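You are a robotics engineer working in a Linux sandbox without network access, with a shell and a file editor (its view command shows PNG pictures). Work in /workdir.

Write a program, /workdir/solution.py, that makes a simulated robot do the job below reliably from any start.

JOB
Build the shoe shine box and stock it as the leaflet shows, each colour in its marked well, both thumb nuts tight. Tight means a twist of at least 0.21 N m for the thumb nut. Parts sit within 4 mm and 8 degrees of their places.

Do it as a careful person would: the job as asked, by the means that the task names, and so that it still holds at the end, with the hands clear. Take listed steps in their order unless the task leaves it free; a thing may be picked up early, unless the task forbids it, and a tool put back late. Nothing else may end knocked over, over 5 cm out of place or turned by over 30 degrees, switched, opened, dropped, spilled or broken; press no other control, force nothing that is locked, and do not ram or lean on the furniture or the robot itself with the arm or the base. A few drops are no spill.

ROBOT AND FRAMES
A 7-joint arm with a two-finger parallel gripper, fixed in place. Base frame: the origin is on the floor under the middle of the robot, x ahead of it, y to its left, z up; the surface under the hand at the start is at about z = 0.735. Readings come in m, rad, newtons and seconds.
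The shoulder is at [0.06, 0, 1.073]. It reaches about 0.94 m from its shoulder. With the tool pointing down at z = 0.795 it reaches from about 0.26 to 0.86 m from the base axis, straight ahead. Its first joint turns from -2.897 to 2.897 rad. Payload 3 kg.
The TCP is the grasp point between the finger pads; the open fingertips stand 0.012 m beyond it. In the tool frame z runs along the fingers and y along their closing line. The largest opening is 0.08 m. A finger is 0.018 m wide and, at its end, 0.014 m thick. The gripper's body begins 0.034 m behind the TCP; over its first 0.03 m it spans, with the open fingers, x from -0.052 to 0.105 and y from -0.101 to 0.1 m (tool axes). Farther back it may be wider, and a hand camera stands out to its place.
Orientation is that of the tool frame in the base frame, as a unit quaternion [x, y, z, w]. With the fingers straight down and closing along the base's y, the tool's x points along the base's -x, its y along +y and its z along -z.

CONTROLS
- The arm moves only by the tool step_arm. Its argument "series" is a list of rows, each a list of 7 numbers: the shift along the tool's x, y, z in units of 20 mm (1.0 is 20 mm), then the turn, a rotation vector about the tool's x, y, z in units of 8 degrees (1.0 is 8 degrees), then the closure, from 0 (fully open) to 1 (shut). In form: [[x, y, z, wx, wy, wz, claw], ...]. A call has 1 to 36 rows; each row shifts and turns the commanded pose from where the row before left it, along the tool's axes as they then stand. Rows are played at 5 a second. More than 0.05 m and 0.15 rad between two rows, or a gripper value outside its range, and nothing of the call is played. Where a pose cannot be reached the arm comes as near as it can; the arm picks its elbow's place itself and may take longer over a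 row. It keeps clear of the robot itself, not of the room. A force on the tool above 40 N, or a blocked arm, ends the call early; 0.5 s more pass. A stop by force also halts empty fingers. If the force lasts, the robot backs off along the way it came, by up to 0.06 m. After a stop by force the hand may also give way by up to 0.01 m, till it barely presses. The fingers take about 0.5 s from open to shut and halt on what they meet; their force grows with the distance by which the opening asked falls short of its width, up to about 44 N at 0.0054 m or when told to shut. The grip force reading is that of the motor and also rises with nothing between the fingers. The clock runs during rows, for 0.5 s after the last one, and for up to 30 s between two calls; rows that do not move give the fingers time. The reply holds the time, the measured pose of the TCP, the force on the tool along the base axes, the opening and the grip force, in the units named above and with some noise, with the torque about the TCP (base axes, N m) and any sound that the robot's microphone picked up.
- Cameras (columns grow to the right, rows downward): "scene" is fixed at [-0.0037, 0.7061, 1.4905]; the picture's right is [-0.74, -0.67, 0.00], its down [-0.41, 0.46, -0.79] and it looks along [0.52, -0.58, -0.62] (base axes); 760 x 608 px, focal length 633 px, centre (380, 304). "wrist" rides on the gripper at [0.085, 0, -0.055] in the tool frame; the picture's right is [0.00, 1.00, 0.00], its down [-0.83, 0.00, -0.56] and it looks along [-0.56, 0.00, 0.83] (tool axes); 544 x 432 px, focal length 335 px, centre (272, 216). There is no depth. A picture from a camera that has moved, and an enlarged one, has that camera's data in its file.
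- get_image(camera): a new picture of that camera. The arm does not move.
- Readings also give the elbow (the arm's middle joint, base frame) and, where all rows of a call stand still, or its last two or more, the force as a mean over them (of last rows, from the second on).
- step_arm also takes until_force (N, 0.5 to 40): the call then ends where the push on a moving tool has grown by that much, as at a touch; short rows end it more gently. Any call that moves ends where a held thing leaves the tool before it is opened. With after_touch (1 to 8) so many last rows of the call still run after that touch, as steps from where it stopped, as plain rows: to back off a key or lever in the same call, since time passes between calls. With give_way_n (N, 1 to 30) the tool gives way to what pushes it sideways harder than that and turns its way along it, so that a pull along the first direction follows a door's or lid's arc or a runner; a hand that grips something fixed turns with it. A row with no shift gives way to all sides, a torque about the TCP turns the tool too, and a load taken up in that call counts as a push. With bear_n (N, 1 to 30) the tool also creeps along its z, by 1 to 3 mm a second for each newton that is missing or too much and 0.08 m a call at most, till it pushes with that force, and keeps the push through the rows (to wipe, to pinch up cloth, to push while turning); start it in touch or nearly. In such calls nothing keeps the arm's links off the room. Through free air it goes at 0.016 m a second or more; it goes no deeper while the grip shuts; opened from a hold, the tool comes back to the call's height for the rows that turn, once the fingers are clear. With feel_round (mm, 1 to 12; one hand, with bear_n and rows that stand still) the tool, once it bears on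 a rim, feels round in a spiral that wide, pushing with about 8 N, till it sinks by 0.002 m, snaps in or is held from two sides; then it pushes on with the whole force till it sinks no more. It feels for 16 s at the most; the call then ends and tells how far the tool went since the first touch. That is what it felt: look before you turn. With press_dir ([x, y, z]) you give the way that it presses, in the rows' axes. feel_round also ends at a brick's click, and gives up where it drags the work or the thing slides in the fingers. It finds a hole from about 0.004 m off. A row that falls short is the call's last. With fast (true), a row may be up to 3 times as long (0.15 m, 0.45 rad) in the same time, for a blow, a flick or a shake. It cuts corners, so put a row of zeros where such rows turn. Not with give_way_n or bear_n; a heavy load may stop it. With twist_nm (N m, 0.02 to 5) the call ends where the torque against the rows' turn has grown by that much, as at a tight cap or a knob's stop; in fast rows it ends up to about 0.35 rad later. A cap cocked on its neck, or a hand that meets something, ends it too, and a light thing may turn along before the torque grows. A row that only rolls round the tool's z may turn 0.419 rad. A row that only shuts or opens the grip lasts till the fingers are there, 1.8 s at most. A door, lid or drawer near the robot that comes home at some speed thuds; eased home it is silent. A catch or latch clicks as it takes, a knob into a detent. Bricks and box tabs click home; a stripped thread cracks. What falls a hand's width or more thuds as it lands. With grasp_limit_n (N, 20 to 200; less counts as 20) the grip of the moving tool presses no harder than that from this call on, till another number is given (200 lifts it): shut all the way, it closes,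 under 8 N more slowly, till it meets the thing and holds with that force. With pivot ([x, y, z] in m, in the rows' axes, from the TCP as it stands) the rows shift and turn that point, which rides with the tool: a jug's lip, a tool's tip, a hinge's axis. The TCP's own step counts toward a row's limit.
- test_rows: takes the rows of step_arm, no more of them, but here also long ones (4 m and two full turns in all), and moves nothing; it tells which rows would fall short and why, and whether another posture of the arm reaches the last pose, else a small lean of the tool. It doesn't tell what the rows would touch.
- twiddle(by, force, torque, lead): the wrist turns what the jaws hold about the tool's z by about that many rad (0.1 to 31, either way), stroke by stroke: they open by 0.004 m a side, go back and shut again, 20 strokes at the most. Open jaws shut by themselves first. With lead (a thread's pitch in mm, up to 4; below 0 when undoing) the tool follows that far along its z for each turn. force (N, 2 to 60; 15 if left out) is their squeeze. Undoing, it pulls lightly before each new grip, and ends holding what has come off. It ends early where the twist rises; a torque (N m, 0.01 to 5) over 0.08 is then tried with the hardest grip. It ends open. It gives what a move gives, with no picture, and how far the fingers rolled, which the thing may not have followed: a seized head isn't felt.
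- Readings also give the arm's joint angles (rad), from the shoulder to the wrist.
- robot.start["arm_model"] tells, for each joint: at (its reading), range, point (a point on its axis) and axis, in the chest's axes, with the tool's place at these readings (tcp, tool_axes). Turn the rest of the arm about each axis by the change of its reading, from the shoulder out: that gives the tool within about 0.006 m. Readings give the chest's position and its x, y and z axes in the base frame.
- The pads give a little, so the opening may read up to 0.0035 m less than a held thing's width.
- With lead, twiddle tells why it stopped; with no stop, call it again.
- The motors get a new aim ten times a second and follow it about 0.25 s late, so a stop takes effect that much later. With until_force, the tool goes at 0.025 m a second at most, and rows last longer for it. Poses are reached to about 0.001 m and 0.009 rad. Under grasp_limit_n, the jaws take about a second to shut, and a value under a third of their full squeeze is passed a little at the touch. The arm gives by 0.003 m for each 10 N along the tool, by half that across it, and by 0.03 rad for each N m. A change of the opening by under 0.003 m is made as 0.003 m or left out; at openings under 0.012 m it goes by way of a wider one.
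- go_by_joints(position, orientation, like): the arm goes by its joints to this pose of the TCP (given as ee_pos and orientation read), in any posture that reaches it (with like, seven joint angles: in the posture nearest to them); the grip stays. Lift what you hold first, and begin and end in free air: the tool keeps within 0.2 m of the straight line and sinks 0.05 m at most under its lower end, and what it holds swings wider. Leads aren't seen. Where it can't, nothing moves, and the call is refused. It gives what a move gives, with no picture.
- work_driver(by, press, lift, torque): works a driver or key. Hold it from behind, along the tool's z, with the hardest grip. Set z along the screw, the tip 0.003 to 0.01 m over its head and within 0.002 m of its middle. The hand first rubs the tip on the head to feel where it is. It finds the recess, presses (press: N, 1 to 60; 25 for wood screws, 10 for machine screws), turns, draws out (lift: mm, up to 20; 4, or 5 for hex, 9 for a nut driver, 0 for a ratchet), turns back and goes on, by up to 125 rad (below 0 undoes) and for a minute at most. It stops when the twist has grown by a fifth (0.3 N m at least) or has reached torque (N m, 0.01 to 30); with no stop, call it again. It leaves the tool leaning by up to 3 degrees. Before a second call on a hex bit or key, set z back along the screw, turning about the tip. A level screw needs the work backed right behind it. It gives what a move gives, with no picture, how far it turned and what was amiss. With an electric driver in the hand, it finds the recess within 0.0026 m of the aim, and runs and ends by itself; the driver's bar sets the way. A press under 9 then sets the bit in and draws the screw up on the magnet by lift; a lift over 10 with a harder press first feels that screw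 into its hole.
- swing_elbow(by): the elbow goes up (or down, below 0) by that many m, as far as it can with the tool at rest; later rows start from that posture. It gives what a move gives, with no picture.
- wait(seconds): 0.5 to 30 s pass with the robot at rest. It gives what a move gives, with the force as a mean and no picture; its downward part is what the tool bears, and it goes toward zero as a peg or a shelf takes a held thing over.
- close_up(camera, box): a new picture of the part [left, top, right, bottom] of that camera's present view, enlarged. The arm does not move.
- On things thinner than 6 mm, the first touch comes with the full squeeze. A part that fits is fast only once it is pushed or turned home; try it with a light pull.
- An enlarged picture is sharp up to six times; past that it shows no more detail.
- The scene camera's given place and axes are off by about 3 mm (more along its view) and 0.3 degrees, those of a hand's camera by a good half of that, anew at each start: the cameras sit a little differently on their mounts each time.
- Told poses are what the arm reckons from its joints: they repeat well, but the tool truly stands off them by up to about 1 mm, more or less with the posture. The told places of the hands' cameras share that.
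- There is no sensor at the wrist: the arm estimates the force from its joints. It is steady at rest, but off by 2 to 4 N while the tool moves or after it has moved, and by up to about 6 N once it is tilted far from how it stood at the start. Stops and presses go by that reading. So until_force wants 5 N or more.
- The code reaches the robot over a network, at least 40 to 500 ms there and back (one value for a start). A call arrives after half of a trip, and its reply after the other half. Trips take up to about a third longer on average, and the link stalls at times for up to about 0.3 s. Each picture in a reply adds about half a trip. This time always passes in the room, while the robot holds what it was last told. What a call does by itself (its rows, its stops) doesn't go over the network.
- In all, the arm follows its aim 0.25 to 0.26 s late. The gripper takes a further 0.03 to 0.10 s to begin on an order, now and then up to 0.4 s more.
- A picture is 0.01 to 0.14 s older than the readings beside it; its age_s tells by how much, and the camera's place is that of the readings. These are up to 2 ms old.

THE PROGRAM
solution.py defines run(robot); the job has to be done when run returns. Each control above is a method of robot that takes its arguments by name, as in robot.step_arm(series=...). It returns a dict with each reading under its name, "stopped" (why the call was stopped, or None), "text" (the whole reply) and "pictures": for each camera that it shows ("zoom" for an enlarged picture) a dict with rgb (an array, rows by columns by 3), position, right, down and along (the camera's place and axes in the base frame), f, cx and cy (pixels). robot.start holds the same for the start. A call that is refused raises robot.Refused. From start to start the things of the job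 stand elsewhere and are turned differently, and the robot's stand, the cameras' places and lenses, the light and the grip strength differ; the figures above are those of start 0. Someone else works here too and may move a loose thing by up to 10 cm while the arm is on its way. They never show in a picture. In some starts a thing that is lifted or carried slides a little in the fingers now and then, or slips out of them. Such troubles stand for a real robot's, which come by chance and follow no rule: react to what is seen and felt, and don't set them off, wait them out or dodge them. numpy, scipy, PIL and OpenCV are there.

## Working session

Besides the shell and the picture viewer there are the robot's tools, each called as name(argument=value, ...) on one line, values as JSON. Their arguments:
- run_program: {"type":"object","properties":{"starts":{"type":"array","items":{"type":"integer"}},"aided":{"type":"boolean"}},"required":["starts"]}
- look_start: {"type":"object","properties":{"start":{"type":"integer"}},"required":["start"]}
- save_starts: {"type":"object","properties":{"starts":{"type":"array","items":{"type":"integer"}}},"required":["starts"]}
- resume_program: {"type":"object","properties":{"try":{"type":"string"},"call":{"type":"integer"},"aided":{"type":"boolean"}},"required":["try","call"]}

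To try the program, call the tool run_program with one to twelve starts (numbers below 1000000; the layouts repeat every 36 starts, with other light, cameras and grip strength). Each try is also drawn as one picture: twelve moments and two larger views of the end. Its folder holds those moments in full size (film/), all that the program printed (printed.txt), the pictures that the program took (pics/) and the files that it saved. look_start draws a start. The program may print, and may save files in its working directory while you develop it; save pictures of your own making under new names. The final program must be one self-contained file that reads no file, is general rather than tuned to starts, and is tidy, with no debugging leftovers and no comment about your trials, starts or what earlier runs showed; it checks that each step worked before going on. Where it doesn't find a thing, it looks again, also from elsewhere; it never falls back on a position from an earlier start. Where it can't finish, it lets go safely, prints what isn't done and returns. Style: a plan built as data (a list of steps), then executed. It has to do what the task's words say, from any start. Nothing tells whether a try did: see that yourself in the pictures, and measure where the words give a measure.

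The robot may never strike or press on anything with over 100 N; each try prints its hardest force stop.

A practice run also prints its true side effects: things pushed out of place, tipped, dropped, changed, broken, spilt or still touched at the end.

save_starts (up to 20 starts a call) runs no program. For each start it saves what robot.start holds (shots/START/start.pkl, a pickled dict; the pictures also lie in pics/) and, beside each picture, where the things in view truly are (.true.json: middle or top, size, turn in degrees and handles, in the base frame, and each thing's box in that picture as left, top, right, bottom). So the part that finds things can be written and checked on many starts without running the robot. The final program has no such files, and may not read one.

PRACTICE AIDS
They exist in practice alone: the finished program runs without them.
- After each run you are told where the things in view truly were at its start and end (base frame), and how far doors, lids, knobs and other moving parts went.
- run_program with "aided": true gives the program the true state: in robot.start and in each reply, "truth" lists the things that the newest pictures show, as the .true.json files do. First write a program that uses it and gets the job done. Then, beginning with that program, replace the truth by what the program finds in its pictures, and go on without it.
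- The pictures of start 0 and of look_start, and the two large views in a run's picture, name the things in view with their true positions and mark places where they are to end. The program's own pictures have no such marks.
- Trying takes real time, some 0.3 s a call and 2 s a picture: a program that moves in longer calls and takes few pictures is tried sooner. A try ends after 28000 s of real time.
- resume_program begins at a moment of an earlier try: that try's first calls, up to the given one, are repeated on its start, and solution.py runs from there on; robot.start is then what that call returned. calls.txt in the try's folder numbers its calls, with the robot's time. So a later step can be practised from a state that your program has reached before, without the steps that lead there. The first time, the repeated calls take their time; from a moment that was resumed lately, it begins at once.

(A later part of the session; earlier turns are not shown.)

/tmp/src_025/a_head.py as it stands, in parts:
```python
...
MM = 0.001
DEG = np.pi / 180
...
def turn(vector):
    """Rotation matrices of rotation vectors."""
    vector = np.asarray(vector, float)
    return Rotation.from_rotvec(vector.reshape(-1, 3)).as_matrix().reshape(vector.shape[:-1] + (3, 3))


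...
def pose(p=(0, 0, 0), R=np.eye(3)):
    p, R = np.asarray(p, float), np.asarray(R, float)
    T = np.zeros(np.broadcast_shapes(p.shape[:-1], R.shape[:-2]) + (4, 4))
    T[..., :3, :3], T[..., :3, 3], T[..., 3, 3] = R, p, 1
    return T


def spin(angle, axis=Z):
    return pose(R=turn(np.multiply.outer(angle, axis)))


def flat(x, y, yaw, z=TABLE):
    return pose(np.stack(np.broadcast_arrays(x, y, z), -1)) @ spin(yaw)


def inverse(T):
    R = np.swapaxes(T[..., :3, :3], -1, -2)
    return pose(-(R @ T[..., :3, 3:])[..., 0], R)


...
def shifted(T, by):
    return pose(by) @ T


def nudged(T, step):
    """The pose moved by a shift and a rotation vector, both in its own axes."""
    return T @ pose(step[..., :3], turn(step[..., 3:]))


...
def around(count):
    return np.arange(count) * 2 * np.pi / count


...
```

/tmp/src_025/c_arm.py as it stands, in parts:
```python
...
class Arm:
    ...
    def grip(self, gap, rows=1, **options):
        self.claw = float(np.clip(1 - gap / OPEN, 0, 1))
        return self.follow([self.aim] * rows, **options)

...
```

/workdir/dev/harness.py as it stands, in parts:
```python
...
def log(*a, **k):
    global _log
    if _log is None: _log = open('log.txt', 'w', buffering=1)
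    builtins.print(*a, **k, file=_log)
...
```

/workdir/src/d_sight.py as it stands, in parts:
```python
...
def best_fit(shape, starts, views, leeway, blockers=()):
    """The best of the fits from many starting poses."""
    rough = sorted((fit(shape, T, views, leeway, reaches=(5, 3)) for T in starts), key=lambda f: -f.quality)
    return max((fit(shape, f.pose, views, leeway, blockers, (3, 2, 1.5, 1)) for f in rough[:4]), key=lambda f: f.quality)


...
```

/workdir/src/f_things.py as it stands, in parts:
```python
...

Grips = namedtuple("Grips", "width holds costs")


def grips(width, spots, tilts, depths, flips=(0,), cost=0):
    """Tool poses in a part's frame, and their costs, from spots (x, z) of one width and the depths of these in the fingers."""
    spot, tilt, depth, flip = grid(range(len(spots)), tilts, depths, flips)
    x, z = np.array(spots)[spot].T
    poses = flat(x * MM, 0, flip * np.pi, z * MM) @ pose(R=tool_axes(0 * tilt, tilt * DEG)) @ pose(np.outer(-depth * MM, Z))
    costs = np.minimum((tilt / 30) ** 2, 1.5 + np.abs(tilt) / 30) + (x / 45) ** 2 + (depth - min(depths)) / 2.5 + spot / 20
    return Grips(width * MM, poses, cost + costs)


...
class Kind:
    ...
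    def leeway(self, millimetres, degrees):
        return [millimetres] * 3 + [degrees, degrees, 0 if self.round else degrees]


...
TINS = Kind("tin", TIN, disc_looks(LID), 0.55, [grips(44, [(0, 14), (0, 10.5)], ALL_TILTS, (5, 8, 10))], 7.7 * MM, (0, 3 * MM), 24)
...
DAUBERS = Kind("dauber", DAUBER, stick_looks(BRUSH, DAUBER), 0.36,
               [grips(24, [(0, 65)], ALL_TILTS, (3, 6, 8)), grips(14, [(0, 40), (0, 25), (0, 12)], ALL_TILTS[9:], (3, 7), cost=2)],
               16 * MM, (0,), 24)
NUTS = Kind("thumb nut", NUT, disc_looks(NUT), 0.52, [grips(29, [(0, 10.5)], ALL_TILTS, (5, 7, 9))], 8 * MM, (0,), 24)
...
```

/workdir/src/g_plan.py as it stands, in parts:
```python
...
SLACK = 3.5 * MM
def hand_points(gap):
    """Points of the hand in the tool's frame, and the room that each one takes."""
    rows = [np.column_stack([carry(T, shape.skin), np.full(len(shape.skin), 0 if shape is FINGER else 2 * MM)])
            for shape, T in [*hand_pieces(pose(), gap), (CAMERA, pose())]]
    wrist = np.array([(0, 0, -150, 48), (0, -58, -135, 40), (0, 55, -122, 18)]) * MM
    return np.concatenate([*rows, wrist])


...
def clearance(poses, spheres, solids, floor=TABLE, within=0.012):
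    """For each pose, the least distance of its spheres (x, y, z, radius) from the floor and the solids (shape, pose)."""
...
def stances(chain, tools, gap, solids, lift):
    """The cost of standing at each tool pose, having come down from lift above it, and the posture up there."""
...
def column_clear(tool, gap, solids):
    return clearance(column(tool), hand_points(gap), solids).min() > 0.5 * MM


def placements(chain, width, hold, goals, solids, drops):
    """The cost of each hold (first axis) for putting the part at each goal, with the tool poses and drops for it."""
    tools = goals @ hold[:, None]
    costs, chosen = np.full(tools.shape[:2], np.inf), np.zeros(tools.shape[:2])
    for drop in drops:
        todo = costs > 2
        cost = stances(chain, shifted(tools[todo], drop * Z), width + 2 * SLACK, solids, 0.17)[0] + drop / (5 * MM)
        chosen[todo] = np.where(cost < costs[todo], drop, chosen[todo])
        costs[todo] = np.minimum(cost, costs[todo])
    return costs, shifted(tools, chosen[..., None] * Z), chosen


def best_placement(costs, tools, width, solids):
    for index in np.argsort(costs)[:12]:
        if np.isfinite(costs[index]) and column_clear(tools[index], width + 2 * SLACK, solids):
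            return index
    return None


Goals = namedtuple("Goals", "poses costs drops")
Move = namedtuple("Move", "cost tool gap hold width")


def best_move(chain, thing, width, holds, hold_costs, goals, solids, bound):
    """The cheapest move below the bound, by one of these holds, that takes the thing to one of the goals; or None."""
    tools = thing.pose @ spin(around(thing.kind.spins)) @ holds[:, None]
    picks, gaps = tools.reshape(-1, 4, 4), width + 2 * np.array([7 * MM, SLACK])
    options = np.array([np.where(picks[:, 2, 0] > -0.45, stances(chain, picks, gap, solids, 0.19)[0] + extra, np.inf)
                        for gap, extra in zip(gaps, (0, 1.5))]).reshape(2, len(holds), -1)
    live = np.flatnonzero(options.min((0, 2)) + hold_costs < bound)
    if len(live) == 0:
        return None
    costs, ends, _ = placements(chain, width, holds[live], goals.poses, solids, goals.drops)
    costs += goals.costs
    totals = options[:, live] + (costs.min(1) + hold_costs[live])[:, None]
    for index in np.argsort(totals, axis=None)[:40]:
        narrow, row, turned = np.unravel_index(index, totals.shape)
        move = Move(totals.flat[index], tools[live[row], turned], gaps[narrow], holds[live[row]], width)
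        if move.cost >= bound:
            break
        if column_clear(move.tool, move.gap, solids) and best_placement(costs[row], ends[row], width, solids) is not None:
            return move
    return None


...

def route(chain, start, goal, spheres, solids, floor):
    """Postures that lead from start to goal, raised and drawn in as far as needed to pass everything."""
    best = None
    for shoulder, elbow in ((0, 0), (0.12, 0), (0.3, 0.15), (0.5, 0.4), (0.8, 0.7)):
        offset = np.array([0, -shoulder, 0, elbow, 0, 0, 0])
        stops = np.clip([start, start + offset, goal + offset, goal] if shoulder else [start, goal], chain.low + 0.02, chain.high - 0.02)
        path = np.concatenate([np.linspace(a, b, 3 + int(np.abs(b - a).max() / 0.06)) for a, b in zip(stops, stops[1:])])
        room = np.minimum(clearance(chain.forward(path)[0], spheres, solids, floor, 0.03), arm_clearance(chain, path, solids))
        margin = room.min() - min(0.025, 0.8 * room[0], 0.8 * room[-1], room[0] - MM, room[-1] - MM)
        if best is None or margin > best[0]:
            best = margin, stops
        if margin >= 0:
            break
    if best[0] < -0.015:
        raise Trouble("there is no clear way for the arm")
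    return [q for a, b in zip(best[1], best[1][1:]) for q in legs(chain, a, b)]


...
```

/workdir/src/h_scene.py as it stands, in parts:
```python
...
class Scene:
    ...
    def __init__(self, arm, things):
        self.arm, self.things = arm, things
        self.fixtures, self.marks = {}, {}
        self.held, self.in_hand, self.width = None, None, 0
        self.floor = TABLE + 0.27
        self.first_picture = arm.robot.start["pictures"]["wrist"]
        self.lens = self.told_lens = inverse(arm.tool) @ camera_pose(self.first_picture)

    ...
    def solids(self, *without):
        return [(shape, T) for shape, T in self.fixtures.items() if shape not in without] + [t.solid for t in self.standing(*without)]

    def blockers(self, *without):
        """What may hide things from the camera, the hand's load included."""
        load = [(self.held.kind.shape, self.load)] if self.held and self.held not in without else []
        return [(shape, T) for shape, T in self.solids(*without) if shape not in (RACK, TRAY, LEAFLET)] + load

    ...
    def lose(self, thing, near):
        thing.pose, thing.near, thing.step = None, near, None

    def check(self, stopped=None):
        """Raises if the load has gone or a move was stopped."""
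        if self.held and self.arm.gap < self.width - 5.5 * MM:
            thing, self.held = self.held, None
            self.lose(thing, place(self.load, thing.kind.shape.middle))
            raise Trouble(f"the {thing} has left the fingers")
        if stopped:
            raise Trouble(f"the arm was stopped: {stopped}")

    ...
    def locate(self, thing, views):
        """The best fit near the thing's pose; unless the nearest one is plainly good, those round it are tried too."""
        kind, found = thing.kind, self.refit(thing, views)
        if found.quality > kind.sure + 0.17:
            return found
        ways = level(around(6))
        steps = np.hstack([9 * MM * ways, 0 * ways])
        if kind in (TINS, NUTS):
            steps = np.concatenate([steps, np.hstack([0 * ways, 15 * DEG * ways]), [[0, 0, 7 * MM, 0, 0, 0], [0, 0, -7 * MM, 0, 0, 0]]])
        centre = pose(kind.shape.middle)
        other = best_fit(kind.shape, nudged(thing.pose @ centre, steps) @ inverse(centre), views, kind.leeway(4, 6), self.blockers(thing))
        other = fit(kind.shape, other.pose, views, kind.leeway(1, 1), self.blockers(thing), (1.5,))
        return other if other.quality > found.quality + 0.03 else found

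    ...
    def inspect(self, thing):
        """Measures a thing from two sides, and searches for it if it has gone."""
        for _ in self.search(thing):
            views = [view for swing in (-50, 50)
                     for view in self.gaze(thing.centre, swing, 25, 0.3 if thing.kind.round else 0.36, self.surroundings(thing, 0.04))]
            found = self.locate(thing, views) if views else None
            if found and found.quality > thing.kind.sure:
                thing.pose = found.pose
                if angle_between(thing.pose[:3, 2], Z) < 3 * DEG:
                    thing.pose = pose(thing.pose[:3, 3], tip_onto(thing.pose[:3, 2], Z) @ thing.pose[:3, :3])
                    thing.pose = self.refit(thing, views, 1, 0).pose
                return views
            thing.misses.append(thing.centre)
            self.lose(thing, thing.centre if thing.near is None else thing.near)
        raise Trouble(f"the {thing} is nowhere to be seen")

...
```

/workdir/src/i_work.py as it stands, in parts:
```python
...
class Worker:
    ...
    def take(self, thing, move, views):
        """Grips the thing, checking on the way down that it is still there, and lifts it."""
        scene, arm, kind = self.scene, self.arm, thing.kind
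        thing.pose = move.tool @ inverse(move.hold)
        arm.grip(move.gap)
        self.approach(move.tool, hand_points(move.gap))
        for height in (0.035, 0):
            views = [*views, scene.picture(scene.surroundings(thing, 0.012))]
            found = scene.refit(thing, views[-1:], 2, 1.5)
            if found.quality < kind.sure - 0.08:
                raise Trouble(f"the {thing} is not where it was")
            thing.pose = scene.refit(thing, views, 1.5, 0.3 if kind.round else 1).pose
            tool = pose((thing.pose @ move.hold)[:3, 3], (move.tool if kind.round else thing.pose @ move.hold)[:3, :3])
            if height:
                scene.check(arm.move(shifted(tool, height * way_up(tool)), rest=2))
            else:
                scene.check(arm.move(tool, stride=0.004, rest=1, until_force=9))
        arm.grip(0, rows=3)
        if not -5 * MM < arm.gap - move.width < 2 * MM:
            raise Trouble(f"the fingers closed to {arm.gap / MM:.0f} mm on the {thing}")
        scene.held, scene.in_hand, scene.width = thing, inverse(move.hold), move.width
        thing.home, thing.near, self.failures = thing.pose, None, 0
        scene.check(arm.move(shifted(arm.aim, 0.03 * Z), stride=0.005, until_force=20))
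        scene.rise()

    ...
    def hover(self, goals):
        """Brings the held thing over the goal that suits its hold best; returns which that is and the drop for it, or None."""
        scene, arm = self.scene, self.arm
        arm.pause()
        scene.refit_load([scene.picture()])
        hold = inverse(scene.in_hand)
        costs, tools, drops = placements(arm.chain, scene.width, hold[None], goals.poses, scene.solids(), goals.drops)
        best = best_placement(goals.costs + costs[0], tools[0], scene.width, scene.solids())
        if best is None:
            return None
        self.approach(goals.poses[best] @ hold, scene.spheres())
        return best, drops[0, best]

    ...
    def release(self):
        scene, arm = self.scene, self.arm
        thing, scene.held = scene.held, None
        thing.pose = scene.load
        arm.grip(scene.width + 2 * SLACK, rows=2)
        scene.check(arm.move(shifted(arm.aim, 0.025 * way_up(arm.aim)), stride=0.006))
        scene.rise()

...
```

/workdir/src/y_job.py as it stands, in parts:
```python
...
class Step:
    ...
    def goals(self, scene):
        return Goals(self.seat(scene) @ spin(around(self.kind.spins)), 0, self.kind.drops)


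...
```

```bash
cd /workdir && cat dev/harness.py dev/lib.py dev/build.sh dev/tr.sh dev/see.py; cat /tmp/sub.py /tmp/tp.py; ls runs | tail -20
```

```text
import pickle, io, time, traceback, builtins
np.set_printoptions(precision=2, suppress=True, linewidth=170)
_log = None
def log(*a, **k):
    global _log
    if _log is None: _log = open('log.txt', 'w', buffering=1)
    builtins.print(*a, **k, file=_log)
def print(*a):
    log('!! #%d' % Proxy.me.n, *[str(x)[:260] for x in a])
def say(*a):
    log(*a); builtins.print(*a)
class Proxy:
    def __init__(s, robot, n): s.r, s.n, s.Refused, s.start, s.known, s.inhand, s.scene = robot, n, robot.Refused, robot.start, [], None, None; Proxy.me = s
    def watch(s, r):
        sc = s.scene
        if 'ee_pos' in r: s.T = pose(r['ee_pos'], Rotation.from_quat(r['orientation']).as_matrix())
        truth = [dict(dict(tilt=0, yaw=0), **t) for t in r.get('truth') or []]
        if not truth or not hasattr(s, 'T'): return
        for name in {t['name'] for t in truth}:
            new = [t for t in truth if t['name'] == name]; old = [t for t in s.known if t['name'] == name]
            while len(old) < (2 if name in ('thumb nut', 'red side panel', 'green end panel') else 1):
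                old.append(dict(name=name, centre=None)); s.known.append(old[-1])
            C = np.array([[0.06 if o['centre'] is None else np.linalg.norm(np.subtract(t['centre'], o['centre'])) for o in old] for t in new])
            for i, j in zip(*linear_sum_assignment(np.sqrt(C))):
                t, o = new[i], old[j]
                mine = sc and sc.held and sc.held.kind.name.split()[-1] in name and np.linalg.norm(place(s.T @ sc.in_hand, sc.held.kind.shape.middle) - t['centre']) < 0.04
                if mine:
                    c = place(inverse(s.T), t['centre']) / MM
                    if s.inhand is None or np.linalg.norm(c - s.inhand) > 1.8:
                        log('   T #%d held %s in tool %s, believed %s tilt %s' % (s.n, name, c.round(1), (place(sc.in_hand, sc.held.kind.shape.middle) / MM).round(1), t['tilt'])); s.inhand = c
                elif o['centre'] is not None and (C[i, j] > 0.004 or abs(t['tilt'] - o['tilt']) > 6):
                    log('   T #%d %s moved %s -> %s tilt %s -> %s yaw %s -> %s (tcp %s)' % (s.n, name, o['centre'], t['centre'], o['tilt'], t['tilt'], o['yaw'], t['yaw'], s.T[:3, 3].round(2)))
                elif o['centre'] is not None: continue
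                o.update(t)
        if not (sc and sc.held): s.inhand = None
    def __getattr__(s, name):
        def f(**k):
            s.n += 1
            r = getattr(s.r, name)(**k)
            s.last = r
            extra = [l[:110] for l in r['text'].split('\n') if l.split(':')[0] not in ('time_s','ee_pos','orientation','ft_force','mean force','moment','finger_gap','grip_force','joint angles','elbow','chest position','chest axes', "joints allow a turn about the tool's z of", 'strokes')]
            if extra and 'ft_force' in r: log('   #%d %s: %s' % (s.n, name, ' / '.join(extra)), r['ft_force'], r['moment'])
            s.watch(r)
            return r
        return f
for _i, _s in enumerate(PLAN): globals()['STEP%d' % _i] = _s
del _s
def _globals(): return {id(v): k for k, v in globals().items() if isinstance(v, (type, Shape, Kind, Step)) and (not isinstance(v, type) or v.__module__ == __name__)}
def save(obj, name):
    G = _globals()
    class P(pickle.Pickler):
        def persistent_id(s, o): return 'robot' if isinstance(o, Proxy) else G.get(id(o))
    with open(name, 'wb') as f: P(f).dump(obj)
def restore(name, robot):
    class U(pickle.Unpickler):
        def persistent_load(s, k): return robot if k == 'robot' else globals()[k]
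    return U(open(name, 'rb')).load()
def show(D): return '[%s | %s]' % (' '.join('%.1f' % v for v in D[:3, 3] / MM), ' '.join('%.2f' % v for v in turn_vector(D[:3, :3]) / DEG))
def wrap(cls, name, after, first=None):
    old = getattr(cls, name)
    def new(self, *a, **k):
        before = (self.fixtures.get(BASE), self.in_hand) if cls is Scene else None
        if first: first(self, *a, **k)
        r = old(self, *a, **k)
        if after: after(self, before, r, *a, **k)
        return r
    setattr(cls, name, new)
def N(): return Proxy.me.n
def overlay(scene, view, items, tag):
    im = view.rgb.copy()
    for shape, T, bl in items:
        p = carry(T, shape.edges(place(inverse(T), view.eye))[0]); p = p[view.shows(p, bl)]
        for u in view.project(p): cv2.circle(im, (int(u[0] * 16), int(u[1] * 16)), 10, (0, 255, 0), -1, cv2.LINE_AA, 4)
    cv2.imwrite('v%04d_%s.jpg' % (view.n, tag), im[..., ::-1], [cv2.IMWRITE_JPEG_QUALITY, 85])
def _pic(s, b, v, *a):
    v.n = N()
    meta = View.__new__(View); meta.__dict__.update(v.__dict__); meta.rgb = None; meta.blurs = {}
    save((meta, s.fixtures, s.things, s.held, s.in_hand, Proxy.me.last.get('truth')), 'p%04d.pkl' % v.n)
wrap(Scene, 'picture', _pic)
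def _refit(s, b, f, thing, views, *a, **k):
    log('   #%d refit %s q%.2f n%d %s tilt %.0f' % (N(), thing, f.quality, f.count, show(inverse(thing.pose) @ f.pose), angle_between(f.pose[:3, 2], Z) / DEG))
    for v in views[-2:]: overlay(s, v, [(thing.kind.shape, f.pose, s.blockers(thing))], 'r')
wrap(Scene, 'refit', _refit)
wrap(Scene, 'refit_base', lambda s, b, f, *a: log('   #%d base q%.2f n%d %s' % (N(), f.quality, f.count, show(inverse(b[0]) @ f.pose))))
def _load(s, b, f, views, *a):
    log('   #%d load q%.2f n%d %s' % (N(), f.quality, f.count, show(inverse(b[1]) @ s.in_hand)))
    overlay(s, views[0], [(s.held.kind.shape, f.pose, []), (BASE, s.base, s.blockers(BASE))], 'l')
wrap(Scene, 'refit_load', _load)
def listing(s): return '; '.join('%s %s' % (t, None if t.pose is None else '%s t%.0f' % ((place(inverse(s.base), t.centre) / MM).round().astype(int), angle_between(t.pose[:3, 2], Z) / DEG)) for t in s.things if not t.step)
wrap(Scene, 'explore', lambda s, *a: log('explored: cpu %.0f' % time.process_time(), 'fixtures', len(s.fixtures), 'mount', show(inverse(s.told_lens) @ s.lens), list(s.marks.values()), '\n   ', listing(s)))
_identify = identify
def identify(survey, wanted, known):
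    _identify(survey, wanted, known)
    log('   #%d identify' % N(), ['%s %s' % (t, None if t.pose is None else '%s t%.0f' % (t.centre, angle_between(t.pose[:3, 2], Z) / DEG)) for t in wanted] if len(wanted) < 4 else '')
def _locate(s, b, f, thing, views):
    log('   #%d locate %s q%.2f n%d %s tilt %.0f' % (N(), thing, f.quality, f.count, show(inverse(thing.pose) @ f.pose), angle_between(f.pose[:3, 2], Z) / DEG))
    for v in views[-2:]: overlay(s, v, [(thing.kind.shape, f.pose, s.blockers(thing))], 'r')
wrap(Scene, 'locate', _locate)
wrap(Scene, 'lose', None, lambda s, t, near: log('!! #%d lost %s near %s' % (N(), t, near)))
wrap(Worker, 'settle', lambda s, b, r, goal, *a: log('   #%d settled %s' % (N(), show(inverse(goal) @ s.arm.tool))))
wrap(Worker, 'stir', lambda s, b, r, *a: log('   #%d stirred %s force %s' % (N(), show(inverse(s.scene.base) @ s.scene.load), s.arm.force)))
wrap(Worker, 'take', lambda s, *a: log('   #%d gap %.1f' % (N(), s.arm.gap / MM)),
     lambda s, t, move, *a: log('   #%d take %s cost %.1f gap %.0f hold %s tool z %s' % (N(), t, move.cost, move.gap / MM, show(move.hold @ spin(np.pi, Y)), move.tool[:3, 2])))
wrap(Worker, 'release', None, lambda s: log('   #%d release at %s force %s' % (N(), show(inverse(s.scene.base) @ s.scene.load), s.arm.force)))
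wrap(Worker, 'set_aside', None, lambda s, t, *a: log('!! #%d set aside %s' % (N(), t)))
wrap(Worker, 'withstands', lambda s, b, r: log('   #%d withstands %s gap %.1f' % (N(), r, s.arm.gap / MM)))
wrap(Worker, 'straddle', lambda s, b, r, nut, *a: log('   #%d nut at %s' % (N(), show(inverse(s.scene.base) @ nut.pose))))
wrap(Worker, 'back_off', None, lambda s: save(s, 's%04d.pkl' % N()))
def _attempt(s, step):
    if PLAN.index(step) >= LAST: raise SystemExit
    if Proxy.me.start.get('truth') is not None and PLAN.index(step): s.arm.robot.get_image(camera='scene')
    save(s, 's%04d.pkl' % N())
    log('STEP %d %s %s call %d cpu %.0f' % (PLAN.index(step), s.scene.marks.get(step, ''), step.name, N(), time.process_time()))
wrap(Worker, 'attempt', None, _attempt)
def run(robot):
    robot = Proxy(robot, 0)
    if RESUME:
        worker = restore(RESUME, robot); robot.n = int(RESUME[-8:-4])
    else:
        worker = Worker(Scene(Arm(robot), [Thing(k, p) for k, ps in STOCK.items() for p in ps])); worker.done = set(PLAN[1:FIRST])
    robot.scene = worker.scene
    try: worker.carry_out(PLAN)
    except SystemExit: pass
    except Exception: log(traceback.format_exc()); builtins.print('CRASH')
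    save(worker, 's%04d.pkl' % N())
    say('done', len(worker.done), 'of', len(PLAN))
import sys,pickle,glob,time,os
sys.path.insert(0,'/workdir/dev')
from viz import *
for _f in sorted(glob.glob('/workdir/src/[a-y]_*.py')): exec(compile(open(_f).read(),_f,'exec'))
np.set_printoptions(precision=3,suppress=True,linewidth=170)
def logs():
    return {int(f.split('start')[1].split('/')[0]):f for f in sorted(glob.glob('/workdir/runs/01[0-3]*/log.pkl'))}
def load(k):
    L=pickle.load(open(logs()[k],'rb')); V=[]
    for p in L:
        v=View(p,p['T'],p['gap'],inverse(p['T'])@camera_pose(p)); v.tag=p['tag']; V.append(v)
    truth=[]
    for p in L:
        for t in p['truth'] or []:
            if not any(t['name']==u['name'] and np.allclose(t['centre'],u['centre'],atol=.004) for u in truth): truth.append(t)
    return V,truth
def draw(view,things,blockers=(),scale=1):
    im=cv2.resize(view.rgb,None,fx=scale,fy=scale,interpolation=cv2.INTER_CUBIC)
    for shape,T in things:
        p=carry(T,shape.edges(place(inverse(T),view.eye))[0]); p=p[view.shows(p,blockers)]
        for u in (view.project(p)+.5)*scale-.5: cv2.circle(im,(int(u[0]*16),int(u[1]*16)),12,(0,255,0),-1,cv2.LINE_AA,4)
    return im
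def ortho_img(view,T,xs,ys,z=0):
    P=np.stack(np.broadcast_arrays(xs[None,:],ys[:,None],z),-1)
    px=view.project(carry(T,P.reshape(-1,3)).reshape(P.shape))
    return sample(view.rgb,px)*view.frames(px)[...,None].astype(np.uint8)
def calibrated(k):
    V,truth=load(k)
    b=[t for t in truth if t['name']=='shine box base'][0]
    B=flat(*b['centre'][:2],b['yaw']*DEG)
    C=[v for v in V if v.tag[-1]!='z']
    f,m=calibrate(B,C,[])
    for v in V:
        if v not in C: v.pose=v.pose@m
    return V,truth,f,m
def crop(v,c,things=(),r=0.055,n=200):
    u=v.project(c); h=r*v.f/np.linalg.norm(c-v.eye); s=n/(2*h)
    im=cv2.warpAffine(v.rgb,np.array([[s,0,n/2-s*u[0]],[0,s,n/2-s*u[1]]]),(n,n),flags=cv2.INTER_CUBIC)
    for S,T in things:
        p=carry(T,S.edges(place(inverse(T),v.eye))[0])
        for w in (v.project(p)-u)*s+n/2: cv2.circle(im,(int(w[0]*16),int(w[1]*16)),8,(0,255,0),-1,cv2.LINE_AA,4)
    return im
for _i, _s in enumerate(PLAN): globals()['STEP%d' % _i] = _s
def state(path):
    class U(pickle.Unpickler):
        def persistent_load(s,k): return None if k=='robot' else globals()[k]
    return U(open(path,'rb')).load()
def show(D): return '[%s | %s]' % (' '.join('%.1f' % v for v in D[:3, 3] / MM), ' '.join('%.2f' % v for v in turn_vector(D[:3, :3]) / DEG))
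def rundir(r): return glob.glob('/workdir/runs/'+r.replace('_','_start'))[0]
def pic(r,n):
    d=rundir(r); v,fx,things,held,in_hand,truth=state(f'{d}/p{n:04d}.pkl')
    fs=sorted((f for f in glob.glob(f'{d}/pics/*.png') if 'scene' not in f and '/000_' not in f),key=lambda f:int(os.path.basename(f).split('_')[0]))
    ps=pics(r); v.rgb=cv2.imread(fs[len(fs)-len(ps)+ps.index(n)])[...,::-1].copy(); v.blurs={}
    v.fx,v.things,v.held,v.in_hand,v.truth=fx,things,held,in_hand,truth
    return v
def pics(r): return sorted(int(f[-8:-4]) for f in glob.glob(rundir(r)+'/p*.pkl'))
def worker(r,n):
    ns=[int(f[-8:-4]) for f in glob.glob(rundir(r)+'/s*.pkl')]; n=max(m for m in ns if m<=n)
    return state(f'{rundir(r)}/s{n:04d}.pkl')
# usage: [RESUME=state] [FIRST=n] [LAST=n] [EXTRA=file] sh dev/build.sh
cd /workdir
( cat src/[a-y]_*.py; echo "RESUME='$RESUME'; FIRST=${FIRST:-0}; LAST=${LAST:-99}"; cat dev/harness.py; [ -n "$EXTRA" ] && cat $EXTRA ) > solution.py
python -m py_compile solution.py
# tr.sh RUN [max lines] : troubles of each start
for d in /workdir/runs/$1_start*; do echo "== ${d##*start} $(tail -1 $d/log.txt | cut -c1-60)"; grep '^!!\|Error' $d/log.txt | cut -c4-${3:-130} | head -${2:-8}; done
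import sys,glob; sys.path.insert(0,'/workdir/dev')
from viz import *
# see.py RUN n1 n2 ... [cols=3] [scale=1]
a=sys.argv[1:]; o=dict(x.split('=') for x in a if '=' in x); a=[x for x in a if '=' not in x]
ims=[];lb=[];run=None
for x in a:
    if '_' in x: run=glob.glob('/workdir/runs/'+x.replace('_','_start'))[0]; continue
    f=sorted(glob.glob(f'{run}/v{int(x):04d}_*.jpg'))
    if f: ims.append(cv2.imread(f[-1])[...,::-1]); lb.append(x)
    else: print('no',x)
sheet(ims,int(o.get('cols',3)),scale=float(o.get('scale',1)),labels=lb)
def sub(path, old, new, count=1):
    path='/workdir/'+path
    s=open(path).read()
    assert s.count(old)>=1, (path, old)
    assert count!=1 or s.count(old)==1, (path, old, s.count(old))
    open(path,'w').write(s.replace(old,new))
def cut(path, start, end, new):
    path='/workdir/'+path
    s=open(path).read()
    assert s.count(start)==1, (path, start, s.count(start))
    i=s.index(start); j=s.index(end,i+1) if end else len(s)
    open(path,'w').write(s[:i]+new+s[j:])
import sys; sys.path.insert(0,'/workdir/dev')
from lib import *
def st(r,n):
    w=worker(r,n); v=pic(r,min(p for p in pics(r) if p>n)); w.scene.things=v.things; w.scene.fixtures=v.fx; w.scene.held=None; return w
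for r,n,name,k in (('026_12',215,'blue bottle',5),('026_4',237,'white bottle',4),('026_6',262,'white bottle',4),('026_19',199,'blue bottle',5)):
    w=st(r,n); sc=w.scene; ch=w.arm.chain
    t=[t for t in sc.things if str(t)==name][0]
    print(r,t.centre,t.pose[:3,2],unit(ch.shoulder-t.centre))
    G=PLAN[k].goals(sc)
    for width,holds,costs in t.kind.grips:
        tools=(t.pose@spin(around(24))@holds[:,None])
        pk=stances(ch,tools.reshape(-1,4,4),width+.007,sc.solids(t),.19)[0].reshape(len(holds),-1)
        pk2=np.where(tools[...,2,0]>-.45,pk,np.inf)
        pl=placements(ch,width,holds,G.poses,sc.solids(t),(0,))[0]
        for i in range(len(holds)):
            if np.isfinite(pk[i]).any() and abs(holds[i][2,2])>.4 and holds[i][2,3]>.045: print('  ',width,show(holds[i]@spin(np.pi,Y)),pk[i].min().round(1),pk2[i].min().round(1),pl[i].min().round(1))
025_start17
025_start18
025_start3
025_start4
025_start5
025_start6
025_start8
025_start9
026_start1
026_start11
026_start12
026_start14
026_start15
026_start19
026_start20
026_start21
026_start24
026_start25
026_start4
026_start6
```

View /workdir/start0/pics/000_scene.png

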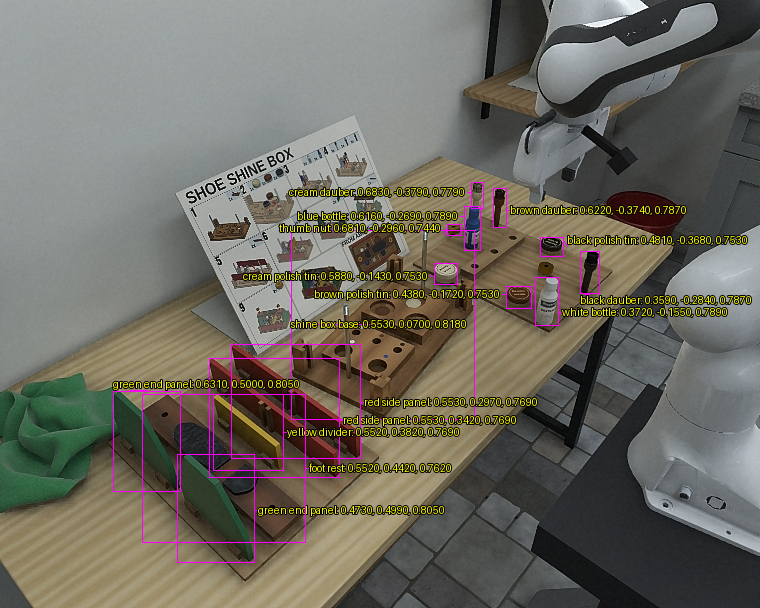

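```bash
cd /workdir && cat > /tmp/e1.py <<'EOF'
import sys; sys.path.insert(0,'/tmp'); from sub import *
sub('src/f_things.py','Grips = namedtuple("Grips", "width holds costs")','Grips = namedtuple("Grips", "width span holds costs")')
sub('src/f_things.py','''def grips(width, spots, tilts, depths, flips=(0,), cost=0):
    """Tool poses in a part's frame, and their costs, from spots (x, z) of one width and the depths of these in the fingers."""''',
'''def grips(width, spots, tilts, depths, flips=(0,), cost=0, span=None):
    """Tool poses in a part's frame, and their costs, from spots (x, z) of one width and the depths of these in the fingers.

    The span is the widest place that the fingers pass on their way there.
    """''')
sub('src/f_things.py','return Grips(width * MM, poses, cost + costs)','return Grips(width * MM, (span or width) * MM, poses, cost + costs)')
sub('src/f_things.py','(3, 7), cost=2)]','(3, 7), cost=2, span=24)]')
sub('src/g_plan.py','def placements(chain, width, hold, goals','def placements(chain, span, hold, goals')
sub('src/g_plan.py','drop * Z), width + 2 * SLACK','drop * Z), span + 2 * SLACK')
sub('src/g_plan.py','def best_placement(costs, tools, width, solids)','def best_placement(costs, tools, span, solids)')
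sub('src/g_plan.py','column_clear(tools[index], width + 2','column_clear(tools[index], span + 2')
sub('src/g_plan.py','"cost tool gap hold width")','"cost tool gap hold grips")')
cut('src/g_plan.py','def best_move(','def route(','''def best_move(chain, thing, grips, goals, solids, bound):
    """The cheapest move below the bound, by one of these grips, that takes the thing to one of the goals; or None."""
    _, span, holds, hold_costs = grips
    tools = thing.pose @ spin(around(thing.kind.spins)) @ holds[:, None]
    picks, gaps = tools.reshape(-1, 4, 4), span + 2 * np.array([7 * MM, SLACK])
    options = np.array([np.where(picks[:, 2, 0] > -0.45, stances(chain, picks, gap, solids, 0.19)[0] + extra, np.inf)
                        for gap, extra in zip(gaps, (0, 1.5))]).reshape(2, len(holds), -1)
    live = np.flatnonzero(options.min((0, 2)) + hold_costs < bound)
    if len(live) == 0:
        return None
    costs, ends, _ = placements(chain, span, holds[live], goals.poses, solids, goals.drops)
    costs += goals.costs
    totals = options[:, live] + (costs.min(1) + hold_costs[live])[:, None]
    for index in np.argsort(totals, axis=None)[:40]:
        narrow, row, turned = np.unravel_index(index, totals.shape)
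        move = Move(totals.flat[index], tools[live[row], turned], gaps[narrow], holds[live[row]], grips)
        if move.cost >= bound:
            break
        if column_clear(move.tool, move.gap, solids) and best_placement(costs[row], ends[row], span, solids) is not None:
            return move
    return None


def plan_pick(chain, thing, goals, solids):
    """The best way to take the thing so that it can be put at one of the goals, or None. Cheap holds are weighed first."""
    best, limits = None, (-1, 1.3, 2.5, 4, 5.5, 20)
    for low, high in zip(limits, limits[1:]):
        for width, span, holds, costs in thing.kind.grips:
            usable = (costs > low) & (costs <= high) & ((goals.poses @ holds[:, None])[..., 2, 2].min(1) < -0.3)
            usable[usable] = clearance(holds[usable], hand_points(span + 2 * SLACK), [(thing.kind.shape, pose())], -1) > 1.5 * MM
            if usable.any():
                some = Grips(width, span, holds[usable], costs[usable])
                best = best_move(chain, thing, some, goals, solids, best.cost if best else 99) or best
        if best and best.cost < high + 1.2:
            break
    return best


''')
sub('src/h_scene.py','self.held, self.in_hand, self.width = None, None, 0','self.held, self.in_hand, self.grips = None, None, None')
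sub('src/h_scene.py','self.arm.gap < self.width - 5.5','self.arm.gap < self.grips.width - 5.5')
sub('src/h_scene.py','''        steps = np.hstack([9 * MM * ways, 0 * ways])
        if kind in (TINS, NUTS):
            steps = np.concatenate([steps, np.hstack([0 * ways, 15 * DEG * ways]), [[0, 0, 7 * MM, 0, 0, 0], [0, 0, -7 * MM, 0, 0, 0]]])
        centre = pose(kind.shape.middle)
        other = best_fit(kind.shape, nudged(thing.pose @ centre, steps) @ inverse(centre), views, kind.leeway(4, 6), self.blockers(thing))
''','''        starts = list(shifted(thing.pose, np.concatenate([9 * ways, np.outer((-14, -7, 7, 14), Z)]) * MM))
        if kind in (TINS, NUTS):
            starts += list(thing.pose @ pose(kind.shape.middle, turn(15 * DEG * ways)) @ pose(-kind.shape.middle))
        other = best_fit(kind.shape, starts, views, kind.leeway(4, 6), self.blockers(thing))
''')
sub('src/i_work.py','''        if not -5 * MM < arm.gap - move.width < 2 * MM:
''','''        if not -5 * MM < arm.gap - move.grips.width < 2 * MM:
            scene.miss(thing)
''')
sub('src/i_work.py','scene.held, scene.in_hand, scene.width = thing, inverse(move.hold), move.width','scene.held, scene.in_hand, scene.grips = thing, inverse(move.hold), move.grips')
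sub('src/i_work.py','placements(arm.chain, scene.width, hold','placements(arm.chain, scene.grips.span, hold')
sub('src/i_work.py','tools[0], scene.width, scene.solids())','tools[0], scene.grips.span, scene.solids())')
sub('src/i_work.py','arm.grip(scene.width + 2 * SLACK, rows=2)','arm.grip(scene.grips.span + 2 * SLACK, rows=2)')
sub('src/h_scene.py','''            thing.misses.append(thing.centre)
            self.lose(thing, thing.centre if thing.near is None else thing.near)
''','''            self.miss(thing)
''')
sub('src/h_scene.py','''    def check(self, stopped=None):''','''    def miss(self, thing):
        """Notes that the thing is not where it was taken to be."""
        thing.misses.append(thing.centre)
        self.lose(thing, thing.centre if thing.near is None else thing.near)

    def check(self, stopped=None):''')
sub('dev/harness.py','''            s.n += 1
''','''            s.n += 1
            if s.n > CAP: log('!! CAP'); raise SystemExit
''')
sub('dev/build.sh','LAST=${LAST:-99}"','LAST=${LAST:-99}; CAP=${CAP:-1300}"')
EOF
python /tmp/e1.py && FIRST=10 CAP=700 sh dev/build.sh && for s in 1 14 20 25; do echo == $s; grep -n 'left the fingers' -B6 runs/026_start$s/log.txt | grep -v 'refit\|locate' | cut -c1-170; done; cat runs/026_start14/calls.txt | sed -n '1,3p'
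```

```text
== 1
59-   T #135 held black polish tin in tool [-0.2 -0.2  9.2], believed [0.  0.  8.5] tilt 0
60-   #136 step_arm: stopped in row 4: the held thing left the tool; the commanded pose is now the measured one [-0.3, 1.2, 0.4] [-0.13, -0.11, -0.04]
61-   T #136 black polish tin moved [0.579, 0.084, 0.783] -> [0.579, 0.084, 0.753] tilt 0 -> 0 yaw 29.0 -> 26.0 (tcp [0.58 0.08 0.85])
62-!! #136 lost black tin near [0.58 0.08 0.84]
63:!! #136 a tin into its well: the black tin has left the fingers
== 14
141-   T #278 held brown dauber in tool [-7.3 -0.7 22.4], believed [-7.3  0.  23. ] tilt 0
142-   #279 gap 22.8
143-   #281 load q0.54 n39 [37.9 -0.6 6.7 | -0.06 -34.18 -0.02]
144-   #283 go_by_joints: heard: thud / stopped: the held thing left the tool; the commanded pose is now the measured one [-3.5, 2.7, 0.9] [-0.25, -0.38, -0.16]
145-   T #283 brown dauber moved [0.906, 0.086, 1.069] -> [0.83, 0.161, 0.76] tilt 7 -> 94 yaw -20.0 -> -124.0 (tcp [0.85 0.15 1.07])
146-!! #283 lost brown dauber near [0.84 0.16 1.04]
147:!! #283 a dauber into its well: the brown dauber has left the fingers
--
157-   T #309 held brown dauber in tool [13.5  0.1 24.4], believed [13.7  0.  24.3] tilt 85
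158-   #310 step_arm: heard: thud / stopped in row 7: the held thing left the tool; the commanded pose is now the measured one [-3.8, 1.6, 0.3] [-0.04, -0.28, -0.15]
159-   T #310 brown dauber moved [0.834, 0.158, 0.783] -> [0.845, 0.15, 0.754] tilt 85 -> 85 yaw -104.0 -> -107.0 (tcp [0.81 0.17 0.93])
160-!! #310 lost brown dauber near [0.83 0.16 0.92]
161:!! #310 a dauber into its well: the brown dauber has left the fingers
== 20
136-   T #283 held blue bottle in tool [-6.4 -0.3 39.4], believed [-6.5  0.  39.7] tilt 0
137-   #284 gap 19.8
138-   #286 load q0.55 n109 [-0.5 -0.2 -0.0 | -0.18 -0.13 0.00]
139-   #287 go_by_joints: heard: thud / stopped: the held thing left the tool; the commanded pose is now the measured one [-4.9, 7.4, 2.4] [-0.53, -0.56, 0.02]
140-   T #287 blue bottle moved [0.612, 0.173, 0.97] -> [0.562, 0.188, 0.76] tilt 0 -> 76 yaw -137.0 -> 54.0 (tcp [0.53 0.28 1.02])
141-!! #287 lost blue bottle near [0.53 0.28 0.97]
142:!! #287 a bottle into its well: the blue bottle has left the fingers
== 25
115-   T #246 held white bottle in tool [32.5  0.4 21.7], believed [32.3  0.  21.6] tilt 90
116-   #247 step_arm: stopped in row 5: the held thing left the tool; the commanded pose is now the measured one [0.3, 1.2, -1.9] [-0.22, 0.26, -0.09]
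117-   T #247 white bottle moved [0.535, 0.195, 0.788] -> [0.535, 0.194, 0.758] tilt 90 -> 90 yaw -28.0 -> -28.0 (tcp [0.55 0.23 0.87])
118-!! #247 lost white bottle near [0.54 0.19 0.87]
119:!! #247 a bottle into its well: the white bottle has left the fingers
--
390-   T #781 held cream dauber in tool [ 1.4 -0.1 25. ], believed [ 0.   0.  24.2] tilt 0
391-   #782 gap 23.0
392-   #784 load q0.41 n102 [-1.1 -0.6 -0.0 | -0.20 -0.09 0.00]
393-   #785 go_by_joints: heard: thud / stopped: the held thing left the tool; the commanded pose is now the measured one [-2.1, 1.5, 2.2] [-0.27, 0.1, -0.11]
394-   T #785 cream dauber moved [0.704, 0.275, 0.968] -> [0.528, 0.443, 0.746] tilt 0 -> 84 yaw 26.0 -> 44.0 (tcp [0.53 0.43 1.  ])
395-!! #785 lost cream dauber near [0.53 0.43 0.97]
396:!! #785 a dauber into its well: the cream dauber has left the fingers
1 2.2 s step_arm
2 3.7 s go_by_joints
3 4.8 s wait
```

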